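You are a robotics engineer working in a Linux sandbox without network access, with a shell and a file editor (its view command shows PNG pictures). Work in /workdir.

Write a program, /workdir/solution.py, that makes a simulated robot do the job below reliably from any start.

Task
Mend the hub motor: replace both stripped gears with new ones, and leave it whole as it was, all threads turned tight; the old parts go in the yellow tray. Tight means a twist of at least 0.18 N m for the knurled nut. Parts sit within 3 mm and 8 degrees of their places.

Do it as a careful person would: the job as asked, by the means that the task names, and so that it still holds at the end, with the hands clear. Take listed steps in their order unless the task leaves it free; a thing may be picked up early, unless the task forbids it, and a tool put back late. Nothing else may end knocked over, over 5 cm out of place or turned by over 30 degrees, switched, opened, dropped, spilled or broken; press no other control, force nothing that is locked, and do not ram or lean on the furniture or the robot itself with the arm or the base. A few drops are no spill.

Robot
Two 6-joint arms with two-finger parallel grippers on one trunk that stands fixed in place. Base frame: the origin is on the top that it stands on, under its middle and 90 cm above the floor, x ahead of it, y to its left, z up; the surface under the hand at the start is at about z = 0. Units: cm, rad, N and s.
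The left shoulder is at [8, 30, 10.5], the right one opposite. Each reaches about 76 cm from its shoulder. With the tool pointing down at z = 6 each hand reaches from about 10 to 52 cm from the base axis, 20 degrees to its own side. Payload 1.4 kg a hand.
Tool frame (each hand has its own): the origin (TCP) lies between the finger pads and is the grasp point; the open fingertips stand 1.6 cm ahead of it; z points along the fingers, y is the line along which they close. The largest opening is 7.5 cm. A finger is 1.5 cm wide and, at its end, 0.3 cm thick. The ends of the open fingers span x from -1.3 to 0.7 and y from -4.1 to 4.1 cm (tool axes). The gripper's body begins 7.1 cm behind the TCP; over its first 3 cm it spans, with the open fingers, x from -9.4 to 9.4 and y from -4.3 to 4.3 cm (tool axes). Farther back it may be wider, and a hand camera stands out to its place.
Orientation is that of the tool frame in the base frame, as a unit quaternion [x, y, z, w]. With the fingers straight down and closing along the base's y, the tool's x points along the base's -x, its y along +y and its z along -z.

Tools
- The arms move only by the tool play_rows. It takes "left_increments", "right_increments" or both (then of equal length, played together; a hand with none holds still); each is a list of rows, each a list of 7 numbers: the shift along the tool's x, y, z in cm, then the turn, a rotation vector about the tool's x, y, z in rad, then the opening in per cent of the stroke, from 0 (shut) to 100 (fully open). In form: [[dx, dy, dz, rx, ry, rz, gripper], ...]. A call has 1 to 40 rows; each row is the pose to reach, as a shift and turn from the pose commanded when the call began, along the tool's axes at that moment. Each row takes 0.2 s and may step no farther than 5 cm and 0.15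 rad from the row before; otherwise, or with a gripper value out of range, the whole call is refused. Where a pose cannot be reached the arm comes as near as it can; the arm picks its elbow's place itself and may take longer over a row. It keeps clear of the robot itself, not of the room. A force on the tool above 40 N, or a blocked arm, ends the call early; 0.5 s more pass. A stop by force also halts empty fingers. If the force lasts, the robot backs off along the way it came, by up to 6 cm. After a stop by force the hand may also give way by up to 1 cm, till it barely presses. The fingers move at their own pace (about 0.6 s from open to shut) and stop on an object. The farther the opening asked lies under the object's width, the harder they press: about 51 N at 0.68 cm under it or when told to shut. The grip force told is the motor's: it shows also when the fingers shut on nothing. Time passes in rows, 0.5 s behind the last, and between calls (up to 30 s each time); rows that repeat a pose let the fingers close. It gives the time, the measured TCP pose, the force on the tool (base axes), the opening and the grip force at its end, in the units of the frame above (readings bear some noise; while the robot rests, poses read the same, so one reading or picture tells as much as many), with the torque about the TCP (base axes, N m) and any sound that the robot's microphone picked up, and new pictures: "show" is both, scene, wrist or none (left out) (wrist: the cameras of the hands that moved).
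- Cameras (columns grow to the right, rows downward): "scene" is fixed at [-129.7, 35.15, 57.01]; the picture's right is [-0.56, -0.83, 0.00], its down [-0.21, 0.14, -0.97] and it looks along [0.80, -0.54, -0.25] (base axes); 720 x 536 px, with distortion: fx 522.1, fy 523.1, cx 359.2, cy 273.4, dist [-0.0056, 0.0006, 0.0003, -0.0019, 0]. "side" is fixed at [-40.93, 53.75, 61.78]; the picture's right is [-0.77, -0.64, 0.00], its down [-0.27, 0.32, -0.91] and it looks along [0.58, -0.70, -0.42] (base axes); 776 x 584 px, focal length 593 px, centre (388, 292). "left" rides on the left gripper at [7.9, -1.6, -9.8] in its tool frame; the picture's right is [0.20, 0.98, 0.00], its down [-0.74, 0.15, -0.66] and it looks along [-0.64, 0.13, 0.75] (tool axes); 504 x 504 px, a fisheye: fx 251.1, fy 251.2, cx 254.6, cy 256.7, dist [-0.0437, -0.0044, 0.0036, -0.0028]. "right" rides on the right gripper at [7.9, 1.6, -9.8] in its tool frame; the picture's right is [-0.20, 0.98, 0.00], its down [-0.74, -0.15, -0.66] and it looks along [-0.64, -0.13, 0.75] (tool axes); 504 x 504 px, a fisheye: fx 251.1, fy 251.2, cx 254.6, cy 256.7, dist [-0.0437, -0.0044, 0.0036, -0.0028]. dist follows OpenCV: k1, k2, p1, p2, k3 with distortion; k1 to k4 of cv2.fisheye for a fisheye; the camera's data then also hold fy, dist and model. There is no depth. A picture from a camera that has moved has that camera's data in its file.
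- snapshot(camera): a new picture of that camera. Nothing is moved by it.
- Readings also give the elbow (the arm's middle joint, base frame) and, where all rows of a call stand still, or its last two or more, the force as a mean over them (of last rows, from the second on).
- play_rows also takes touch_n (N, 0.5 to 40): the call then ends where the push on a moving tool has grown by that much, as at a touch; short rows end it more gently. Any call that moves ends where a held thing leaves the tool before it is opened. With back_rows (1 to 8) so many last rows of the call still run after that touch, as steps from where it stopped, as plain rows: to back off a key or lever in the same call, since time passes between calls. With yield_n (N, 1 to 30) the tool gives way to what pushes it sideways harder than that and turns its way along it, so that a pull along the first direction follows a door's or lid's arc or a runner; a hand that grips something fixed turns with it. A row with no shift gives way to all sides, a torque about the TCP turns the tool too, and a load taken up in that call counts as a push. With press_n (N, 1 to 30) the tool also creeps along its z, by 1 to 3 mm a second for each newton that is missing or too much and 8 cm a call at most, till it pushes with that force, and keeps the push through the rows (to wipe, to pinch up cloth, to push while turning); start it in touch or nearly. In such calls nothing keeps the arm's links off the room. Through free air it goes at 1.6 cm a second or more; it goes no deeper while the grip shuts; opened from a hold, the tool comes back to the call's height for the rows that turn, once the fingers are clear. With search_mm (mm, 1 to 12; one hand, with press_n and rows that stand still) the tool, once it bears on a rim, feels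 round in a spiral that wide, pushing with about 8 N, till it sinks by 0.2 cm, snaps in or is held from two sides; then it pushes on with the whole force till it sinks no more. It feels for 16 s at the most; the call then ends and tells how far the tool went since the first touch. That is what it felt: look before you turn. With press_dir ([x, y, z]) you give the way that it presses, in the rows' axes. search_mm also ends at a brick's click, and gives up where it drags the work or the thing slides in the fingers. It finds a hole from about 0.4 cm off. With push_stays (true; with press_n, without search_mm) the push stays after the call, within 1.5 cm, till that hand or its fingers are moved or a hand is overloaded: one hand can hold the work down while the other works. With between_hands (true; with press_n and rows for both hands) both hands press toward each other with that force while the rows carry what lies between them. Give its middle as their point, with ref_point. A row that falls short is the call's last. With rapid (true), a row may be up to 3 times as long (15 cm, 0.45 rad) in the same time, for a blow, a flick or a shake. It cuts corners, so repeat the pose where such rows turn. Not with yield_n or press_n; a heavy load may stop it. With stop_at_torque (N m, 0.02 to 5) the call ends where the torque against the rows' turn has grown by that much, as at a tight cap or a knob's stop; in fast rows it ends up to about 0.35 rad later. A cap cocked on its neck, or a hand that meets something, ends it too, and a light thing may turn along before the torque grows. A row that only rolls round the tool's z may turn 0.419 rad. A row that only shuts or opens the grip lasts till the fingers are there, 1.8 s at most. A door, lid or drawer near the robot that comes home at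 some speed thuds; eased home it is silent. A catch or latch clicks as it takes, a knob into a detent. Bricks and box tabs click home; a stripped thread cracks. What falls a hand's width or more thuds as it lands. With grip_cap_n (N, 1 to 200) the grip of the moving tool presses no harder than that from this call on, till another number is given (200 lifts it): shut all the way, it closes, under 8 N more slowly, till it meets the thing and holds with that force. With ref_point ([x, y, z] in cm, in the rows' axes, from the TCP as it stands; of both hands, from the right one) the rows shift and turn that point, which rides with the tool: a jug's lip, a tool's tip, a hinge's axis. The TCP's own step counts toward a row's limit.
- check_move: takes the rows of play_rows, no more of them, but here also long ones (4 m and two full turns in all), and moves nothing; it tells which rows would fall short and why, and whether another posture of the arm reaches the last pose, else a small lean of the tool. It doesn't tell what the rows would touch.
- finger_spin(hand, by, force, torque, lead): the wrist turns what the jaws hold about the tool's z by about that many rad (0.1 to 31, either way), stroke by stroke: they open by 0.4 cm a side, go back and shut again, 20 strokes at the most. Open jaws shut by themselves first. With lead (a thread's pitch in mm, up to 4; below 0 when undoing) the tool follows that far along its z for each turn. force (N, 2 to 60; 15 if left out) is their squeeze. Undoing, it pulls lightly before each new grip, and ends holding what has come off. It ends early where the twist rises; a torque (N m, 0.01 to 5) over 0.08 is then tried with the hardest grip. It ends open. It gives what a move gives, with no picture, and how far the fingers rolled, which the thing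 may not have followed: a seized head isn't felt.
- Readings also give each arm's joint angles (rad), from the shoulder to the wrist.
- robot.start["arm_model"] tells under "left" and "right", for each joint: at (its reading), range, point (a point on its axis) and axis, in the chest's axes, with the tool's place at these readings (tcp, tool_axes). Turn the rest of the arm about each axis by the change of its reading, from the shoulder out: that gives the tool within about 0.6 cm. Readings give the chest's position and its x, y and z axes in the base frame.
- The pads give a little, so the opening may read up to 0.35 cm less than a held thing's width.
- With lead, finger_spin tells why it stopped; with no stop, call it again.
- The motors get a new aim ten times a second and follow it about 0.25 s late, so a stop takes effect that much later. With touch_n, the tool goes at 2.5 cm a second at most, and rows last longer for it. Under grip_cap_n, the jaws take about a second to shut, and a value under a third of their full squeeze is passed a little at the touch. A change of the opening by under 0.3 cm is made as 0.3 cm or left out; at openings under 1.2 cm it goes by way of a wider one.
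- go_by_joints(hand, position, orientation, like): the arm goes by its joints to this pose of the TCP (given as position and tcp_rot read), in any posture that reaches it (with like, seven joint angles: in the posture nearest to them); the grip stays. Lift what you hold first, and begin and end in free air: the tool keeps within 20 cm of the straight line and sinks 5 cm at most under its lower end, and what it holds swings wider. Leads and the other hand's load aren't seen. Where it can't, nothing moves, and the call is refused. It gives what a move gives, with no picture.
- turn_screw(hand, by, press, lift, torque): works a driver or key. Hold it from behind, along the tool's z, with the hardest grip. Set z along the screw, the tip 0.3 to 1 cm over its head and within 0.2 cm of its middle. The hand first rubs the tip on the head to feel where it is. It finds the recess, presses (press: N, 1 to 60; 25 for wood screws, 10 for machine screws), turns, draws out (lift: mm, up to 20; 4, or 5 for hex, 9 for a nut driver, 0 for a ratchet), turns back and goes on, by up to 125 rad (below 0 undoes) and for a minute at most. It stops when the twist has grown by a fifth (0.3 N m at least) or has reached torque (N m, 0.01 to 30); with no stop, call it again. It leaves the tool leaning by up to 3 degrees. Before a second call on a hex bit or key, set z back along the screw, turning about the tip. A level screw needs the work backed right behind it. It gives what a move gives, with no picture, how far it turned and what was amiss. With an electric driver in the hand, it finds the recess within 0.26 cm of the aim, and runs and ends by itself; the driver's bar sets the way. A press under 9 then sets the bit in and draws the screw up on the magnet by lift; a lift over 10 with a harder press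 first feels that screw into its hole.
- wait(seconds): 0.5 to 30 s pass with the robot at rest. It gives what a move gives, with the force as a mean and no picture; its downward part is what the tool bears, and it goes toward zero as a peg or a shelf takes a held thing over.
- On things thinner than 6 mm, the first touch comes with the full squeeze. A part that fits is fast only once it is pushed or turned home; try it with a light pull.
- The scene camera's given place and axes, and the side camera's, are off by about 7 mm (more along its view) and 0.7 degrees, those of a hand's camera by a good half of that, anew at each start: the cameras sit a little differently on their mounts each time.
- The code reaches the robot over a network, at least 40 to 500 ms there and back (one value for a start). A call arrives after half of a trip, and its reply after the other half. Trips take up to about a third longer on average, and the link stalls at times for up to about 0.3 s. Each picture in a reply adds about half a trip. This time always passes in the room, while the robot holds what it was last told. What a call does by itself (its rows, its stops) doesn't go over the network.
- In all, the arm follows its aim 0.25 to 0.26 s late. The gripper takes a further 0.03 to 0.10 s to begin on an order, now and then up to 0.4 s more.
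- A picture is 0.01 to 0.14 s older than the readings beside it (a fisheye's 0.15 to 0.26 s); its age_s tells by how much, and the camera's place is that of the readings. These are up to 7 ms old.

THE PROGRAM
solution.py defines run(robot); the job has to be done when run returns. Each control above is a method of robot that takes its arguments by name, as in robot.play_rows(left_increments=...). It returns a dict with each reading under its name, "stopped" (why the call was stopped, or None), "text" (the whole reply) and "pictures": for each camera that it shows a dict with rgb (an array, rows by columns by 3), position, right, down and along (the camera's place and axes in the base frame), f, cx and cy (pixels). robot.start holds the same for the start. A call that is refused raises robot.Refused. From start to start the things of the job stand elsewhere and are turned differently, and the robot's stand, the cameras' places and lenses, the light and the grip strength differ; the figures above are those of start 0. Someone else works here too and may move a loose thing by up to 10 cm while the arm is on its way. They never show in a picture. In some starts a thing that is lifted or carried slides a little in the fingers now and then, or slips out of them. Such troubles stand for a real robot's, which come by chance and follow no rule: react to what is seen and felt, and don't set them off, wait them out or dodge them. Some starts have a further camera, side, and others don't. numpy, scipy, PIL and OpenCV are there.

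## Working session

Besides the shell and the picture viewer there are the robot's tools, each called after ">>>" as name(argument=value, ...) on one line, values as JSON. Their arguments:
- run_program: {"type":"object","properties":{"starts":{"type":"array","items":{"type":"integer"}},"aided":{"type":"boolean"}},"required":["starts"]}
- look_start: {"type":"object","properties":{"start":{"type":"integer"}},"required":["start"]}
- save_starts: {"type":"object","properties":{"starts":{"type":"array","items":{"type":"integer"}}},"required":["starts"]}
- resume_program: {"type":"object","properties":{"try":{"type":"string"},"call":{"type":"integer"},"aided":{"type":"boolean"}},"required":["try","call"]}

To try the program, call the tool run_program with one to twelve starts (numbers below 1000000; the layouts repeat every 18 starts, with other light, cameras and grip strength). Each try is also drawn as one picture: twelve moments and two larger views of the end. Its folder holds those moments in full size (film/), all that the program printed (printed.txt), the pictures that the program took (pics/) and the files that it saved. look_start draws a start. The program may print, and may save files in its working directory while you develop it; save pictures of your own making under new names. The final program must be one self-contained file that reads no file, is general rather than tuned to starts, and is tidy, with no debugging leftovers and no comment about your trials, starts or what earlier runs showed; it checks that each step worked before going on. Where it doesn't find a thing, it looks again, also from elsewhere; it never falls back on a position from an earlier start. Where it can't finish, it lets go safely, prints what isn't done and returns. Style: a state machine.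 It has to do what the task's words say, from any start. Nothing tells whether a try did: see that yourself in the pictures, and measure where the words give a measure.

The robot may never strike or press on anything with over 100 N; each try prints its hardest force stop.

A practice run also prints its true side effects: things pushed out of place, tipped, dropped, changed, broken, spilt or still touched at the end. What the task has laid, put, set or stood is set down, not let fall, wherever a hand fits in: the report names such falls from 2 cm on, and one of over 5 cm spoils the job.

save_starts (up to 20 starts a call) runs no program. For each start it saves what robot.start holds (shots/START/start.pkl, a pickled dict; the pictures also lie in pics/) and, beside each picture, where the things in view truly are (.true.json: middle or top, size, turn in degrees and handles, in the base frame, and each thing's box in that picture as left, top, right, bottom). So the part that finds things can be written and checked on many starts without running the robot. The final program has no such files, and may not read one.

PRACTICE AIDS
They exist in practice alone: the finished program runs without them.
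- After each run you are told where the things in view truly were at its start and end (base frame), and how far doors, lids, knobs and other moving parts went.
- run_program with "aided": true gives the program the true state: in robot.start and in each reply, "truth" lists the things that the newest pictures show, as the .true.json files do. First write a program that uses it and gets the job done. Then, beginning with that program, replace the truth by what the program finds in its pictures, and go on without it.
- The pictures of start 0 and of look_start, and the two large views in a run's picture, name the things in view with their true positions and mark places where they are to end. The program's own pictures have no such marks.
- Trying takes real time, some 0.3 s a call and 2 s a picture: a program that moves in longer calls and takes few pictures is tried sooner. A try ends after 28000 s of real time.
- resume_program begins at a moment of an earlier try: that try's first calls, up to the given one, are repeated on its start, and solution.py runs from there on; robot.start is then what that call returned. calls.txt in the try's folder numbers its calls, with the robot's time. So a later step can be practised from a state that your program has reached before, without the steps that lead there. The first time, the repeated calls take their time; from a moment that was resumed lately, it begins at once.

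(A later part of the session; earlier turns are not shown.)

```bash
cd /workdir/dev && ls . src && wc -l src/*.py && cat src/k_job.py
```

```text
.:
build.py
devtools.py
e1.py
e2.py
e3.py
e4.py
ed.py
edge.py
f1.pkl
f1.py
f10.py
f11.py
f12.py
f13.py
f14.py
f15.py
f16.py
f17.py
f18.py
f2.py
f3.pkl
f3.py
f4.py
f5.py
f6.py
f7.py
f8.py
f9.py
full.py
g1.py
g2.py
g3.py
g4.py
geo.py
kfit.py
kin.py
lib.py
lib0.py
lib1.py
log.sh
m1.py
mont.py
sfm.py
sfm_003_start0.pkl
sfm_003_start3.pkl
src
v.py
x1.py
x10.py
x11.py
x12.py
x13.py
x14.py
x2.py
x3.py
x4.py
x5.py
x6.py
x7.py
x8.py
x9.py
xlib.py
y1.py

src:
a_geometry.py
b_camera.py
c_map.py
d_chain.py
e_hand.py
f_calibrate.py
g_shapes.py
h_seeing.py
i_room.py
j_parts.py
k_job.py
  123 src/a_geometry.py
  111 src/b_camera.py
  143 src/c_map.py
   69 src/d_chain.py
  152 src/e_hand.py
  167 src/f_calibrate.py
  137 src/g_shapes.py
  101 src/h_seeing.py
  165 src/i_room.py
   79 src/j_parts.py
  571 src/k_job.py
 1818 total


# ---------------------------------------------------------------- the job

TIGHT = 0.18        # N m


class Job:
    """The state machine: each state is a method that gives the next one.

    steps lists what is left to do: each a part and the state that takes it once it is in the hand, or
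    no part and a state that works on the motor.
    """

    def __init__(self, robot):
        self.robot, self.hand = robot, Hand(robot)
        self.home = self.hand.pose
        self.room = self.part = self.grasp = self.hold = None
        self.lost_at = self.home.p
        self.shell, self.axle = Thing("motor", RIM), Thing("axle", AXLE)
        self.tray = Thing("yellow tray", TRAY, YELLOW)
        self.nut = Part("nut", NUT, RED, 0.8, 30, Pose(11.4 * UP), AXLE_TOP - 11.4)
        self.spacer = Part("spacer", SPACER, BLUE, 0.8, 15, Pose(10.4 * UP), AXLE_TOP - 10.4)
        self.cover = Part("cover", COVER, PALE, 3.2, 40, Pose(6.8 * UP), 4.0)
        self.retainer = Part("retainer", RETAINER, YELLOW, 1.0, 30, Pose(7.4 * UP), AXLE_TOP - 7.4)
        self.old = [Part("stripped gear", OLD_GEAR, BROWN, 1.68, 30) for _ in range(2)]
        self.new = [Part("new gear", GEAR, PALE, 1.68, 30, entry=PIN_TOP - GEAR_SEAT) for _ in range(2)]
        self.stack = [self.nut, self.spacer, self.cover, self.retainer]
        self.steps = [(None, "survey"), *((part, "park") for part in self.stack), (None, "inspect"),
                      *((gear, "scrap") for gear in self.old),
                      *((part, "mount") for part in self.new + self.stack[::-1]), (None, "tighten"), (None, "review")]
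        self.setbacks = 0

    def run(self):
        state = self.choose
        while state:
            dev.state(self, state)  # dev
            try:
                state = state()
            except (Setback, self.robot.Refused) as trouble:
                print(f"Setback: {trouble}")
                dev.note("SETBACK", trouble)  # dev
                self.setbacks += 1
                state = self.recover if self.setbacks <= 6 else self.give_up
            except GiveUp as trouble:
                print(f"Cannot go on: {trouble}")
                state = self.give_up

    # ------------------------------------------------------------ states

    def choose(self):
        if not self.steps:
            return self.finish
        self.part, goal = self.steps[0]
        if self.part is None or self.hold:
            return getattr(self, goal)
        return self.approach if self.part.pose else self.search

    def step_done(self):
        self.steps.pop(0)
        self.setbacks = 0
        return self.choose

    def survey(self):
        """Finds the motor, corrects the arm's readings by it and notes what stands round it."""
        hand = self.hand
        hand.resume()
        face, views = calibrate(hand, find_motor(hand))
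        self.shell.pose = self.axle.pose = Pose(face - FACE_HEIGHT * UP)
        for part in self.stack:
            part.pose = self.seat_of(part)
        self.room = Room(hand, views, self.shell.pose.p)
        self.room.things = [self.shell, self.axle, self.tray, *self.stack, *self.old, *self.new]
        for thing in self.tray, *self.new:
            thing.pose = self.room.spot(thing, views)
        return self.step_done

    def search(self):
        self.seek(self.part)
        return self.choose

    def approach(self):
        """Brings the open hand over the part and makes sure that it is there."""
        part, goal = self.steps[0]
        if part is self.nut and self.on_thread():
            return self.unscrew
        if goal == "scrap" and self.in_tray(part.pose.p):
            return self.step_done
        seat = self.seat_of(part) if goal == "mount" else None
        try:
            self.grasp, twist = best_grasp(self.room, part, self.shell.pose, seat, 70 * DEG if part is self.nut else 0)
        except Setback:
            if seat is None:
                raise
            self.steps.insert(0, (part, "park"))
            raise
        self.room.travel(way_out(part.pose, self.shell.pose)[-1] @ self.grasp, part.opening)
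        self.confirm(part, self.hand.look())
        if self.shell.shape is RIM and self.in_motor(part.pose):
            part.seat = Pose(part.seat.p, turn_z(part.pose.yaw))
        part.pose = part.pose @ Pose(np.zeros(3), turn_z(-twist))
        self.grasp = Pose(np.zeros(3), turn_z(twist)) @ self.grasp
        return self.take

    def take(self):
        """Grips the part and lifts it clear."""
        hand, part = self.hand, self.part
        part.bad_grasps.append(bearing(-self.grasp.R[:, 0]))

        def over(height):
            return part.pose @ self.grasp.raised(height)

        hand.move(*(pose @ self.grasp for pose in way_out(part.pose, self.shell.pose)[-2::-1]), over(2.2), pace=1)
        self.confirm(part, hand.look(), 0.15)
        hand.creep(over(1.6), over(1.0), pace=0.3)
        hand.creep(over(0), pace=0.4)
        if (hand.pose.p - over(0).p) @ part.pose.R[:, 2] > 0.4:
            raise Setback(f"the fingers met something over the {part.name}")
        self.close_on(part)
        slack = at_height(hand.slack, 0)
        hand.move(*((pose @ self.grasp).moved(slack) for pose in way_out(part.pose, self.shell.pose)), pace=0.5)
        part.bad_grasps.clear()
        self.check_hold(hand.look())
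        return self.choose

    def unscrew(self):
        """Undoes the nut, stroke by stroke, and lifts it off once a light pull draws it up."""
        hand, nut = self.hand, self.nut
        turning = self.nut_turning()
        self.room.travel(turning(-MOST_ROLL, 1.5), nut.opening)
        self.sight_motor(hand.look())
        heights = []
        for stroke in range(24):
            hand.move(turning(-MOST_ROLL, 0.3))
            hand.creep(turning(-MOST_ROLL), pace=0.3)
            heights.append(self.nut_height(hand.look()))
            if stroke >= 5 and heights[-1] - heights[-6] < 0.15:
                break
            self.close_on(nut, 200 if heights[-1] < nut.seat.p[2] + 0.2 else None)
            hand.move(turning(0, 0.1), turning(MOST_ROLL, 0.2))
            if heights[-1] > THREAD_TOP - 0.3:
                before = hand.pose.p[2]
                hand.move(turning(MOST_ROLL, 0.85), pace=0.3, rest=2)
                dev.note("pull", hand.pose.p[2] - before)  # dev
                if hand.pose.p[2] - before > 0.3:
                    hand.move(turning(MOST_ROLL, 1.8), pace=0.3)
                    self.check_hold(hand.look())
                    if self.level_of(nut) > AXLE_TOP + 0.3:
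                        return self.choose
                hand.move(turning(MOST_ROLL, 0.2), pace=0.3)
            self.let_go()
            nut.pose = nut.pose.raised(PITCH * MOST_ROLL / np.pi)
            hand.move(turning(0, 0.2), turning(-MOST_ROLL, 0.3), pace=3, rest=0)
        raise Setback("the nut does not come off")

    def park(self):
        """Stands the part on a free spot of the bench."""
        hand, part = self.hand, self.part
        spot = self.room.free_spot(part)
        facing = bearing(-self.hold.inverse().R[:, 0])
        place = Pose(spot, turn_z(bearing(spot - hand.shoulder) - facing))
        self.carry(place.raised(4))
        hand.move(place.raised(1.2) @ self.hold.inverse(), pace=0.8)
        hand.creep(place.raised(0.6) @ self.hold.inverse(), pace=0.3)
        self.set_down()
        self.withdraw()
        self.confirm(part, hand.look())
        return self.step_done

    def inspect(self):
        """Looks into the open motor: where the pins and the ring's teeth are, and which gears are stripped."""
        hand, views = self.hand, []
        for side in -1, 1:
            above = self.shell.pose.p + 14.5 * UP + side * 2.5 * np.cross(UP, unit(at_height(self.shell.pose.p - hand.shoulder, 0)))
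            self.room.travel(hand.least_leaning(above, -side * 40 * DEG), STROKE)
            views.append(hand.look())
        centre, spread = self.shell.pose.p, [0.1, 0.1, HELD_FAST, HELD_FAST, HELD_FAST, 0.08]
        hubs, share = max((HUBS.fit(views, Pose(centre, turn_z(yaw)), spread, (5, 3, 2))
                           for yaw in np.arange(0, HUBS.period, 0.17)), key=lambda fit: fit[1])
        screens = [(AXLE, hubs)] + [(GEAR, hubs @ gear_seat(pin)) for pin in range(3)]
        rings = [SHELL.fit(views, Pose(hubs.p, turn_z(hubs.yaw + pin * HUBS.period)), spread[:5] + [0.02], (3, 2, 1.5), screens=screens)
                 for pin in range(3)]
        ring, ring_share = min(rings, key=lambda fit: abs(wrap(fit[0].yaw - hubs.yaw, HUBS.period)) / 0.03 - 10 * fit[1])
        errors = [[colour_error(GEAR, ring @ gear_seat(pin), views, colour, screens[:1]) for colour in (BROWN, PALE)]
                  for pin in range(3)]
        stripped = [pin for pin, (brown, pale) in enumerate(errors) if brown < pale]
        dev.note("inspect", hubs.p, hubs.yaw / DEG, share, [(round(fit[0].yaw / DEG, 1), round(fit[1], 2)) for fit in rings], ring.yaw / DEG, np.ravel(errors), stripped)  # dev
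        if min(share, ring_share) < 0.45 or len(stripped) != 2:
            raise Setback("the motor's inside was not made out")
        for part in self.stack:
            yaw = self.seat_of(part).yaw - ring.yaw
            part.seat = Pose(part.seat.p, turn_z(yaw - wrap(yaw, part.shape.period) if part.shape.period else yaw))
        self.shell.shape, self.shell.pose, self.axle.pose = SHELL, ring, ring
        for pin, old, new in zip(stripped, self.old, self.new):
            old.seat = new.seat = gear_seat(pin)
            old.pose = self.seat_of(old)
        sound, = {0, 1, 2} - set(stripped)
        self.room.things.append(Thing("sound gear", GEAR, PALE, ring @ gear_seat(sound)))
        return self.step_done

    def scrap(self):
        """Sets the stripped gear down in the tray."""
        hand, gear, tray = self.hand, self.part, self.tray
        if tray.pose is None:
            self.seek(tray)
        self.room.travel(self.tray_stance().raised(5.5), thing=gear, hold=self.hold)
        view = hand.look()
        self.check_hold(view)
        self.confirm(tray, view)
        stance = self.tray_stance()
        hand.move(stance.raised(5), stance.raised(1.2), pace=0.8)
        hand.creep(stance.raised(0.6), pace=0.3)
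        self.set_down()
        hand.move(stance.raised(6), pace=0.8)
        gear.pose = self.brown_patch(hand.look(), gear)
        if gear.pose is None:
            raise Setback("the stripped gear does not show in the tray")
        return self.step_done

    def mount(self):
        """Threads the part onto its pin or the axle, down to its seat."""
        hand, part = self.hand, self.part
        depth = THREAD_TOP - part.seat.p[2] if part is self.nut else 0.0

        def over(height):
            return self.seat_of(part).raised(height) @ self.hold.inverse()

        way = way_out(self.seat_of(part), self.shell.pose)
        if not (hand.reaches(over(depth)) and self.room.clearance(self.room.obstacles(part), over(depth), hand.width) > -0.15):
            self.steps.insert(0, (part, "park"))
            raise Setback(f"the {part.name} has to be gripped anew")
        self.carry(way[-1])
        hand.move(*(pose @ self.hold.inverse() for pose in way[-2::-1]), over(part.entry + 1.1), pace=0.6)
        view = hand.look()
        self.check_hold(view)
        self.sight_motor(view)
        hand.creep(*(over(part.entry + height) for height in (0.8, 0.5, 0.2)))
        slack = at_height(hand.slack, 0)
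        dev.note("entry miss", (hand.pose.p - over(part.entry + 0.2).p) * 10, "turn", hand.pose.way_to(over(0))[3:] / DEG)  # dev
        for height in np.linspace(part.entry - 0.7, depth - 0.4, int(np.ceil((part.entry - depth + 0.7) / 1.1))):
            hand.move(over(height).moved(slack), pace=0.2)
            short = hand.pose.p[2] - over(max(height, depth - 0.2)).p[2]
            if short > 0.45:
                self.wiggle(slack, depth)
                hand.move(over(height).moved(slack), pace=0.2)
                if hand.pose.p[2] - over(max(height, depth - 0.2)).p[2] > 0.45:
                    raise Setback(f"the {part.name} does not go down")
        self.check_hold(hand.look())
        dev.note("down", self.level_of(part) - part.seat.p[2] - depth)  # dev
        if self.level_of(part) - part.seat.p[2] - depth > 0.3:
            raise Setback(f"the {part.name} has not reached its seat")
        if part is self.nut:
            return self.start_thread
        self.let_go()
        self.withdraw()
        return self.check_seat

    def check_seat(self):
        part, view = self.part, self.hand.look()
        self.sight_motor(view)
        seat = self.seat_of(part)
        part.pose, share = self.height_fit(part, view, seat)
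        dev.note("seat", part.name, (part.pose.p - seat.p) * 10, wrap(part.pose.yaw - seat.yaw) / DEG, share)  # dev
        if share < 0.4:
            part.pose = None
            raise Setback(f"the {part.name} does not show at its seat")
        if part.pose.p[2] - seat.p[2] > 0.25:
            raise Setback(f"the {part.name} sits too high")
        part.pose = seat
        return self.step_done

    def start_thread(self):
        """Turns the nut into its thread before it is let go."""
        hand, seat = self.hand, self.seat_of(self.nut)
        down = Pose(at_height(seat.p, self.shell.pose.p[2] + THREAD_TOP - 0.4), seat.R)
        rolls = np.linspace(0, -MOST_ROLL - hand.roll_of(hand.aim), 5)
        hand.move(*(down.moved(0, roll * UP) @ self.hold.inverse() for roll in rolls), pace=1)
        self.let_go()
        self.nut.pose = down.raised(0.35)
        return self.step_done

    def tighten(self):
        """Runs the nut down with a light grip, then turns it home while the twist is read."""
        hand, nut = self.hand, self.nut
        turning, heights = self.nut_turning(), []
        if norm(hand.pose.p - turning(0).p) > 2:
            self.room.travel(turning(0, 1.5), nut.opening)
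        while True:
            hand.move(turning(0, 0.2), turning(MOST_ROLL, 0.3), pace=3, rest=0)
            hand.creep(turning(MOST_ROLL), pace=0.3)
            heights.append(self.nut_height(hand.look()))
            seated = heights[-1] < nut.seat.p[2] + 0.12
            if len(heights) > 24 or not seated and len(heights) > 4 and heights[-5] - heights[-1] < 0.12:
                raise Setback("the nut does not run down")
            if seated and self.turn_home(turning):
                return self.step_done
            if not seated:
                self.close_on(nut, 22)
                hand.move(turning(0, -0.2), turning(-MOST_ROLL, -0.25))
                dev.note("run down", hand.torque[2])  # dev
                self.let_go()
                nut.pose = nut.pose.raised(-PITCH * MOST_ROLL / np.pi)

    def review(self):
        """A last look at the whole motor."""
        hand = self.hand
        hand.move(hand.aim.raised(1.5), pace=0.8)
        self.room.travel(hand.least_leaning(self.shell.pose.p + 16 * UP), STROKE)
        view = hand.look()
        self.sight_motor(view)
        for part in self.cover, self.nut:
            pose, share = self.height_fit(part, view, self.seat_of(part))
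            dev.note("review", part.name, (pose.p - self.seat_of(part).p) * 10, share)  # dev
            if share < 0.4 or abs(pose.p[2] - self.seat_of(part).p[2]) > 0.25:
                raise Setback(f"the {part.name} is not in its place")
        return self.step_done

    def finish(self):
        self.room.travel(self.hand.least_leaning(at_height(self.home.p, self.room.bench + 16)), STROKE)
        print("The motor is mended.")

    def recover(self):
        """Gets the hand clear, with the part if it still holds it."""
        hand, part = self.hand, self.part
        hand.resume()
        if self.hold and not self.grips(part):
            part.pose, self.hold = None, None
            self.lost_at = hand.pose.p
        if self.room is None:
            return self.choose
        if self.hold:
            hand.move(*(pose @ self.hold.inverse() for pose in way_out(hand.pose @ self.hold, self.shell.pose)), pace=0.5)
        else:
            hand.grip(max(hand.width, (part or self.nut).opening))
            hand.move(hand.aim.raised(3), pace=0.8)
        return self.choose

    def give_up(self):
        """Sets down what the hand holds, draws back and tells what is left."""
        left = [f"{goal} the {part.name}" if part else goal for part, goal in self.steps]
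        for last_act in self.recover, self.park_if_held, self.retire:
            with contextlib.suppress(Setback, GiveUp, self.robot.Refused):
                last_act()
        print("Not done: " + ", ".join(left) + ".")

    def park_if_held(self):
        if self.hold:
            self.park()

    def retire(self):
        if self.room and not self.hold:
            self.room.travel(self.hand.least_leaning(at_height(self.home.p, self.room.bench + 16)), STROKE)

    # ------------------------------------------------------------ looking

    def seat_of(self, part):
        return self.shell.pose @ part.seat

    def level_of(self, part):
        return part.pose.p[2] - self.shell.pose.p[2]

    def on_thread(self):
        return norm((self.nut.pose.p - self.shell.pose.p)[:2]) < 0.5 and self.level_of(self.nut) < THREAD_TOP + 0.2

    def in_motor(self, pose):
        return norm((pose.p - self.shell.pose.p)[:2]) < 5

    def in_tray(self, points, margin=0.0):
        return self.tray.pose is not None and (np.abs(self.tray.pose.into(points)[..., :2]) < np.subtract(TRAY_FLOOR, margin)).all(-1)

    def screens(self, thing):
        """What may stand before the thing in a picture."""
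        near = [(shape, pose) for shape, pose in self.room.others(thing) if norm((pose.p - thing.pose.p)[:2]) < 18]
        return [(shape, pose) for shape, pose in near if shape is not TRAY]

    def sight_motor(self, view):
        """Corrects the motor's place by its cover if that is on, else by its shell."""
        closed = self.cover.pose is not None and norm(self.cover.pose.p - self.seat_of(self.cover).p) < 0.5
        thing = self.cover if closed else self.shell
        spread = [0.1, 0.1, HELD_FAST, HELD_FAST, HELD_FAST, 0.01 if thing.shape.period else HELD_FAST]
        pose, share = thing.shape.fit([view], thing.pose, spread, (4, 3, 2, 1.5), screens=self.screens(thing))
        dev.note("motor", thing.name, (pose.p - thing.pose.p) * 10, pose.yaw / DEG, share)  # dev
        if share > 0.45:
            shift = pose @ thing.pose.inverse()
            for other in self.room.things:
                if other.pose and self.in_motor(other.pose) and not (self.hold and other is self.part):
                    other.pose = shift @ other.pose
        return share > 0.45

    def confirm(self, thing, view, spread=0.4):
        """Corrects the thing's place by the view; where it is not seen there, it counts as lost."""
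        shape, pose = thing.shape, thing.pose
        if self.in_motor(pose) and self.sight_motor(view) and shape is OLD_GEAR and norm(thing.pose.p - self.seat_of(thing).p) < 0.3:
            share, pose = 1.0, thing.pose
        else:
            yaws = np.arange(0, shape.period, 0.17) if shape is RETAINER and spread > 0.2 else [0.0]
            spreads = [spread, spread, HELD_FAST, HELD_FAST, HELD_FAST, 0.1 if shape.period else HELD_FAST]
            fits = [shape.fit([view], thing.pose @ Pose(np.zeros(3), turn_z(wrap(yaw, shape.period or 1))), spreads,
                              (8, 5, 3, 2, 1.5) if spread > 0.2 else (4, 3, 2, 1.5), screens=self.screens(thing)) for yaw in yaws]
            pose, share = max(fits, key=lambda fit: fit[1])
        off_colour = colour_error(shape, pose, [view], thing.colour, self.screens(thing))
        dev.note("confirm", thing.name, (pose.p - thing.pose.p) * 10, pose.yaw / DEG, share, off_colour)  # dev
        if share < 0.45 or off_colour > 1.8:
            self.lost_at, thing.pose = thing.pose.p, None
            raise Setback(f"the {thing.name} is not where it was")
        thing.pose = pose

    def height_fit(self, part, view, pose):
        """Fits a part that is on the axle or a pin, so that only its height is in doubt."""
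        spread = [0.03, 0.03, 0.2, HELD_FAST, HELD_FAST, 0.05 if part.shape.period else HELD_FAST]
        return max((part.shape.fit([view], pose.raised(height), spread, screens=self.screens(part)) for height in (0, 0.45, 0.9)),
                   key=lambda fit: fit[1])

    def nut_height(self, view):
        pose, share = self.height_fit(self.nut, view, Pose(at_height(self.shell.pose.p, self.nut.pose.p[2] - 0.1)))
        dev.note("nut", pose.p[2] - self.shell.pose.p[2], share, view.agreed)  # dev
        if share < 0.4:
            raise Setback("the nut does not show on the axle")
        self.nut.pose = Pose(at_height(self.shell.pose.p, pose.p[2]))
        return self.level_of(self.nut)

    def check_hold(self, view):
        """Makes sure that the part is still in the fingers, and measures how it sits there."""
        part = self.part
        if not self.grips(part):
            raise Setback(f"the {part.name} has slipped out of the fingers")
        screens = [(AXLE, self.axle.pose)]
        twist = 0.1 if part.shape.period else HELD_FAST
        pose, share = part.shape.fit([view], view.tool @ self.hold, [0.15, 0.08, 0.05, 0.02, 0.04, twist], axes=view.tool.R, screens=screens)
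        dev.note("hold", part.name, self.hold.way_to(view.tool.inverse() @ pose) * [10, 10, 10, 57, 57, 57], share, "pad", pose.into(view.tool.out(PAD)))  # dev
        if share > 0.45:
            self.hold = view.tool.inverse() @ pose
        part.pose = view.tool @ self.hold

    def brown_patch(self, view, gear):
        """The pose of a gear in the tray that is not the other one, by its redder colour; None if there is none."""
        grid = plan_grid(self.tray.pose.p + 1.2 * UP, 9)
        rgb, shown = view.colours(view.project(grid)), in_sight(view, grid) & self.in_tray(grid, 0.3)
        redness = log_colour(rgb) @ [1, -1, 0]
        patch = shown & (redness > np.percentile(redness[shown], 30) + 0.13) if shown.any() else shown
        for other in self.old:
            if other is not gear and other.pose:
                patch &= norm((grid - other.pose.p)[..., :2]) > 2.3
        cells = blobs(patch, 3 / CELL ** 2)
        dev.note("patch", [len(c) * CELL ** 2 for c in cells])  # dev
        return Pose(grid[cells[0][:, 1], cells[0][:, 0]].mean(0) - 0.8 * UP) if cells else None

    def seek(self, thing):
        """Looks for a thing round where it was lost, then all over the bench."""
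        hand, motor = self.hand, self.shell.pose.p
        way = self.lost_at - hand.shoulder
        near = [(bearing(way) + side * 0.3, np.clip(norm(way[:2]) - 2, 25, 44)) for side in (-1, 0, 1)]
        wide = [(angle * DEG, reach) for angle, reach in ((-62, 42), (-70, 28), (-45, 30), (-25, 25), (0, 32), (20, 25), (45, 32), (65, 26))]
        for stations in near, wide:
            views = []
            for angle, reach in stations:
                with contextlib.suppress(Setback):
                    hand.resume()
                    stance = hand.least_leaning(at_height(hand.shoulder + reach * heading(angle), motor[2] + (19 if self.hold else 16)))
                    self.room.travel(stance, None if self.hold else STROKE, self.part, self.hold)
                    views.append(hand.look())
            thing.pose = self.room.spot(thing, views)
            if thing.pose:
                return
        raise Setback(f"the {thing.name} was not found")

    # ------------------------------------------------------------ handling

    def grips(self, part):
        return -0.5 < self.hand.width - 2 * part.shape.hub < 0.3 and self.hand.opening == 0

    def close_on(self, part, squeeze=None):
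        self.hand.grip(0, squeeze or part.squeeze)
        if not self.grips(part):
            raise Setback(f"the fingers did not close on the {part.name}")
        self.hold = self.hand.pose.inverse() @ part.pose

    def let_go(self):
        """Takes the arm's push off the part and opens the fingers."""
        hand, part = self.hand, self.part or self.nut
        if hand.slack[2] < -0.15:
            hand.move(hand.aim.raised(-hand.slack[2]), pace=0.3, rest=0)
        hand.grip(part.opening)
        self.hold = None

    def withdraw(self):
        """Draws the open fingers back from the part that they have let go."""
        hand, part = self.hand, self.part
        grasp = part.pose.inverse() @ hand.aim
        hand.move(*(pose @ grasp for pose in way_out(part.pose, self.shell.pose)), pace=0.8)

    def carry(self, place):
        """Brings the held part to a place in the air."""
        self.room.travel(place @ self.hold.inverse(), thing=self.part, hold=self.hold)
        self.check_hold(self.hand.look())

    def set_down(self):
        """Lowers the held part from just over a top until that bears it, and lets go."""
        hand = self.hand
        free = hand.slack[2]
        for _ in range(5):
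            hand.move(hand.aim.raised(-0.35), pace=0.18)
            if free - hand.slack[2] > 0.25:
                self.part.pose = hand.pose @ self.hold
                dev.note("set down", self.part.pose.p, self.part.pose.tilt / DEG, self.room.bench)  # dev
                self.part.pose = Pose(self.part.pose.p, turn_z(self.part.pose.yaw))
                return self.let_go()
        raise Setback(f"nothing bore the {self.part.name}")

    def wiggle(self, slack, depth):
        """Circles and twists the blocked part, pressing lightly, so that it finds its way in."""
        hand = self.hand
        seat = self.seat_of(self.part)
        here = Pose(at_height(seat.p + slack, (hand.pose @ self.hold).p[2] - 0.4), seat.R)
        dev.note("wiggle at", here.p[2] + 0.4 - seat.p[2] - depth)  # dev
        angles = np.arange(0, 6 * np.pi, 0.8)
        hand.move(*(here.moved((0.15 + 0.012 * angle) * heading(angle), 0.09 * np.sin(0.6 * angle) * UP) @ self.hold.inverse()
                    for angle in angles), here @ self.hold.inverse())

    def tray_stance(self):
        """The tool's pose that stands the held gear on a free part of the tray's floor."""
        hand, gear, tray = self.hand, self.part, self.tray.pose
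        spots = tray.out([[x, y, TRAY.top] for x in np.arange(-3.2, 3.3, 0.8) for y in (-1.7, 0, 1.7)])
        taken = [other.pose.p for other in self.old if other is not gear and other.pose]
        obstacles, options = self.room.obstacles(gear), []
        for spot, lean in itertools.product(spots, np.arange(15, 56, 5) * DEG):
            stance = hand.stance(spot, lean)
            skin = (stance @ self.hold).out(gear.shape.skin)
            stance = stance.moved(spot - at_height(skin.mean(0), skin[:, 2].min()))
            gap = min(self.room.clearance(obstacles, stance, gear.opening), *(norm((spot - place)[:2]) - 3.8 for place in taken), 1.2)
            options.append((gap - 2 * lean - 0.03 * norm(spot - hand.shoulder), gap, stance))
        for _, gap, stance in sorted(options, key=lambda option: -option[0]):
            if gap > 0.2 and hand.reaches(stance.raised(4), stance):
                dev.note("tray stance", stance.p, np.arccos(-stance.R[2, 2]) / DEG, gap)  # dev
                return stance
        raise Setback("the tray is out of reach")

    def nut_turning(self):
        """Gives a function for the tool's pose that holds the nut on the axle, at a roll and a height over it."""
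        hand, nut, axis = self.hand, self.nut, self.shell.pose.p
        outward = bearing(axis - hand.shoulder)
        top = Pose(axis + (THREAD_TOP + 0.9) * UP)
        lean = next((lean for lean in np.arange(0, 14, 2) * DEG
                     if hand.reaches(*(top @ nut.grasp(outward + roll, lean) for roll in np.linspace(-1, 1, 5) * MOST_ROLL))), 10 * DEG)
        dev.note("nut lean", lean / DEG)  # dev
        return lambda roll, height=0.0: Pose(nut.pose.p + height * UP) @ nut.grasp(outward + roll, lean)

    def turn_home(self, turning):
        """One slow stroke with the hardest grip; tells whether the nut took a twist well over the one asked for."""
        hand = self.hand
        rolls = np.arange(MOST_ROLL, -MOST_ROLL, -15 * DEG)
        friction = []
        for roll in rolls[1:4]:
            hand.move(turning(roll), pace=1, rest=2)
            friction.append(hand.torque[2])
        hand.move(turning(rolls[0]))
        self.close_on(self.nut, 200)
        twists = []
        for roll in rolls[1:]:
            hand.move(turning(roll), pace=1, rest=2)
            twists.append(hand.torque[2] - max(friction))
            tight = twists[-1] > 1.5 * TIGHT or len(twists) > 3 and min(twists[-4:]) > 1.15 * TIGHT
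            if tight:
                break
        dev.note("turn home", np.array(friction), np.array(twists), hand.squeeze)  # dev
        self.let_go()
        return tight


def run(robot):
    Job(robot).run()
```

```bash
cd /workdir/dev && cat src/a_geometry.py src/e_hand.py
```

```text
import contextlib
import functools
import itertools

import cv2
import numpy as np
from scipy.ndimage import gaussian_filter1d
from scipy.spatial.transform import Rotation

UP = np.array([0.0, 0.0, 1.0])
DEG = np.pi / 180


class Setback(Exception):
    """A step did not work; the state machine looks again and decides anew."""


class GiveUp(Exception):
    """The job cannot be finished."""


# ---------------------------------------------------------------- geometry

def turn(vector):
    return cv2.Rodrigues(np.asarray(vector, float))[0]


def turn_z(angle):
    return turn([0.0, 0.0, angle])


def turn_vector(matrix):
    return Rotation.from_matrix(matrix).as_rotvec()


def turn_between(a, b):
    """The shortest turn that takes the unit vector a to b."""
    axis = np.cross(a, b)
    return turn(axis * np.arctan2(norm(axis), a @ b) / (norm(axis) + 1e-12))


def norm(v):
    return np.linalg.norm(v, axis=-1)


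def unit(v):
    return v / (norm(v)[..., None] + 1e-12)


def wrap(angle, period=2 * np.pi):
    return (angle + period / 2) % period - period / 2


def heading(angle):
    return np.stack([np.cos(angle), np.sin(angle), np.zeros_like(angle)], -1)


def bearing(v):
    return np.arctan2(v[..., 1], v[..., 0])


def at_height(point, z):
    return np.array([point[0], point[1], z])


def orthonormal(matrix):
    u, _, v = np.linalg.svd(matrix)
    return u @ v


class Pose:
    """A frame: its origin p and its axes, the columns of R."""

    def __init__(self, p, R=None):
        self.p = np.array(p, float)
        self.R = np.eye(3) if R is None else R

    def __matmul__(self, other):
        return Pose(self.out(other.p), self.R @ other.R)

    def inverse(self):
        return Pose(-self.p @ self.R, self.R.T)

    def out(self, points):
        return np.asarray(points, float) @ self.R.T + self.p

    def into(self, points):
        return (np.asarray(points, float) - self.p) @ self.R

    def moved(self, shift, rotation=(0.0, 0.0, 0.0)):
        return Pose(self.p + shift, turn(rotation) @ self.R)

    def raised(self, height):
        return self.moved(height * UP)

    @property
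    def yaw(self):
        return bearing(self.R[:, 0])

    @property
    def tilt(self):
        return np.arccos(np.clip(self.R[2, 2], -1, 1))

    def way_to(self, other):
        return np.r_[other.p - self.p, turn_vector(other.R @ self.R.T)]

    def towards(self, other, share):
        way = self.way_to(other) * share
        return self.moved(way[:3], way[3:])


def gauss_newton(residuals, x, steps=6, robust=None):
    """Least squares for x, which is counted in standard deviations of a prior at zero."""
    x = np.array(x, float)
    for _ in range(steps):
        r = residuals(x)
        jacobian = np.stack([residuals(x + d) - r for d in np.eye(len(x)) * 1e-4], 1) / 1e-4
        weighted = jacobian.T / (1 + (r / robust) ** 2) if robust else jacobian.T
        step = np.linalg.solve(weighted @ jacobian + np.eye(len(x)), weighted @ r + x)
        x -= step
        if np.abs(jacobian @ step).max(initial=0) < 0.02:
            break
    return x


# ---------------------------------------------------------------- the hand

STROKE = 7.5
POINTING_DOWN = np.diag([-1.0, 1.0, -1.0])
FRICTION = np.array([0.003, 0.005, 0.004, 0.004, 0.003, 0.005])


class Hand:
    """The left hand. Its poses are true ones: the readings, corrected by the chain's model and the last picture."""

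    def __init__(self, robot):
        self.robot = robot
        self.chain = Chain(robot.start, "left")
        self.q = np.array(robot.start["left_joint angles"])[JOINTS]
        self.play = np.zeros(6)
        self._note(robot.start)
        self.told_mount = self.mount = self.read.inverse() @ View(robot.start["pictures"]["left"]).told
        self.fix = np.zeros(6)
        self.map = None
        self.order = self.q
        self.opening = STROKE
        self.in_step = False

    def _note(self, reply):
        q = np.array(reply["left_joint angles"])[JOINTS]
        self.read = Pose(reply["left_position"], Rotation.from_quat(reply["left_tcp_rot"]).as_matrix())
        miss = np.r_[self.read.p - self.chain.read(q).p, 0, 0, 0]
        q = q + 0.5 * np.linalg.lstsq(self.chain.jacobian(q), miss, rcond=1e-3)[0]
        self._track(q)
        self.width, self.squeeze = reply["left_width"], reply["left_grasp_force"]
        self.force, self.torque = np.array(reply["left_force"]), np.array(reply["left_ft_torque"])
        self.stopped = reply.get("stopped")

    def _track(self, q):
        self.play = np.clip(self.play + (q - self.q) / 0.0026, -1, 1)
        self.q = q

    def pose_at(self, q):
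        return self.chain.true(q, self.play).moved(self.fix[:3], self.fix[3:])

    @property
    def pose(self):
        return self.pose_at(self.q)

    @property
    def aim(self):
        """The pose that the standing order asks for."""
        return self.pose_at(self.order)

    @property
    def slack(self):
        """How far the order lies beyond the tool."""
        return self.aim.p - self.pose.p

    @property
    def shoulder(self):
        return self.chain.pivots[0]

    def stance(self, point, lean=0.0, roll=0.0):
        """A pose that points down, leaning outward; at no roll the camera is on the shoulder's side."""
        facing = turn_z(bearing(np.asarray(point) - self.shoulder))
        return Pose(point, facing @ turn([0, -lean, 0]) @ turn_z(roll) @ POINTING_DOWN)

    def roll_of(self, pose):
        return wrap(bearing(-pose.R[:, 0]) - bearing(pose.p - self.shoulder))

    def joints_near(self, goal):
        """The joint angles that come nearest to a pose."""
        first = np.array([-bearing(goal.p - self.shoulder), 0.3, 1.4, 1.2, 1.57, 0.0])
        return self.chain.solve(goal, first, self.pose_at)

    def reaches(self, *goals):
        misses = (self.pose_at(self.joints_near(goal)).way_to(goal) for goal in goals)
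        return all(norm(miss[:3]) < 0.05 and norm(miss[3:]) < 0.2 * DEG for miss in misses)

    def least_leaning(self, point, roll=0.0):
        """The stance at a point that leans no more than it has to."""
        for lean in np.arange(0, 60, 3) * DEG:
            if self.reaches(self.stance(point + 1.5 * UP, lean, roll)):
                return self.stance(point, lean, roll)
        raise Setback("a place is out of reach")

    def play_orders(self, orders, opening=None, **options):
        """Plays a list of joint angles as rows; a stop is a setback."""
        self.opening = self.opening if opening is None else float(np.clip(opening, 0, STROKE))
        for first in range(0, len(orders), 40):
            part, origin = orders[first:first + 40], self.chain.read(self.order)
            ways = [origin.inverse() @ self.chain.read(q) for q in part]
            rows = [[*way.p.tolist(), *turn_vector(way.R).tolist(), 100 * self.opening / STROKE] for way in ways]
            reply = self.robot.play_rows(left_increments=rows, **options)
            if not reply["stopped"]:
                for q in part:
                    self._track(np.clip(self.q, q - FRICTION, q + FRICTION))
            self._note(reply)
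            self.order = part[-1]
            dev.motion(self, reply)  # dev
            if self.stopped or any("out of reach" in key for key in reply):
                self.order, self.in_step = self.q, False
                raise Setback(f"the arm stopped short ({self.stopped or 'out of reach'})")

    def path(self, goals, pace):
        """Joint angles along straight lines through the goals; pace is the length of a row, in cm."""
        q, here, orders = self.order, self.aim, []
        for goal in goals:
            way = here.way_to(goal)
            count = max(1, int(np.ceil(max(norm(way[:3]) / pace, norm(way[3:]) / min(0.13, 0.2 * pace)))))
            for k in range(1, count + 1):
                q = self.chain.solve(here.towards(goal, k / count), q, self.pose_at)
                orders.append(q)
            here = goal
            if norm(self.pose_at(q).p - goal.p) > 0.3:
                raise Setback("a pose is out of reach")
        return orders

    def move(self, *goals, pace=2.5, opening=None, rest=1, **options):
        orders = self.path(goals, pace)
        self.play_orders(orders + orders[-1:] * rest, opening, **options)

    def creep(self, *goals, pace=0.15):
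        """Goes from goal to goal, making up for the slack that the joints' friction leaves each time."""
        for goal in goals:
            self.move(goal.moved(self.slack), pace=pace)

    def resume(self):
        """Gives the arm a known order again after a stop. The hand has to be in free air."""
        if not self.in_step:
            pose, like = self.chain.read(self.q), np.insert(self.q, 2, 0.0)
            self.order, self.in_step = self.q, True
            self._note(self.robot.go_by_joints(hand="left", position=pose.p.tolist(), like=like.tolist(),
                                               orientation=Rotation.from_matrix(pose.R).as_quat().tolist()))

    def grip(self, opening, cap=200):
        self.play_orders([self.order] * (6 if cap < 200 else 2), opening, grip_cap_n=cap)

    def look(self):
        """A new picture; where the map knows the surroundings, it also corrects the hand's pose."""
        view = View(self.robot.snapshot(camera="left")["pictures"]["left"])
        view.q = self.chain.solve(view.told @ self.told_mount.inverse(), self.q, self.chain.read)
        view.play, view.width = self.play, self.width
        view.pose = self.chain.true(view.q, self.play) @ self.mount
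        view.agreed = 0
        if self.map:
            view.hidden = gripper_shadow(view, self.mount)
            before = view.pose  # dev
            view.agreed = self.map.locate(view, (0.06, 0.002))
            dev.note("look", view.agreed, before.way_to(view.pose) * [10, 10, 10, 57, 57, 57])  # dev
            self.fix = self.chain.true(self.q, self.play).way_to(view.pose @ self.mount.inverse())
        view.tool = view.pose @ self.mount.inverse()
        dev.view(view)  # dev
        return view
```

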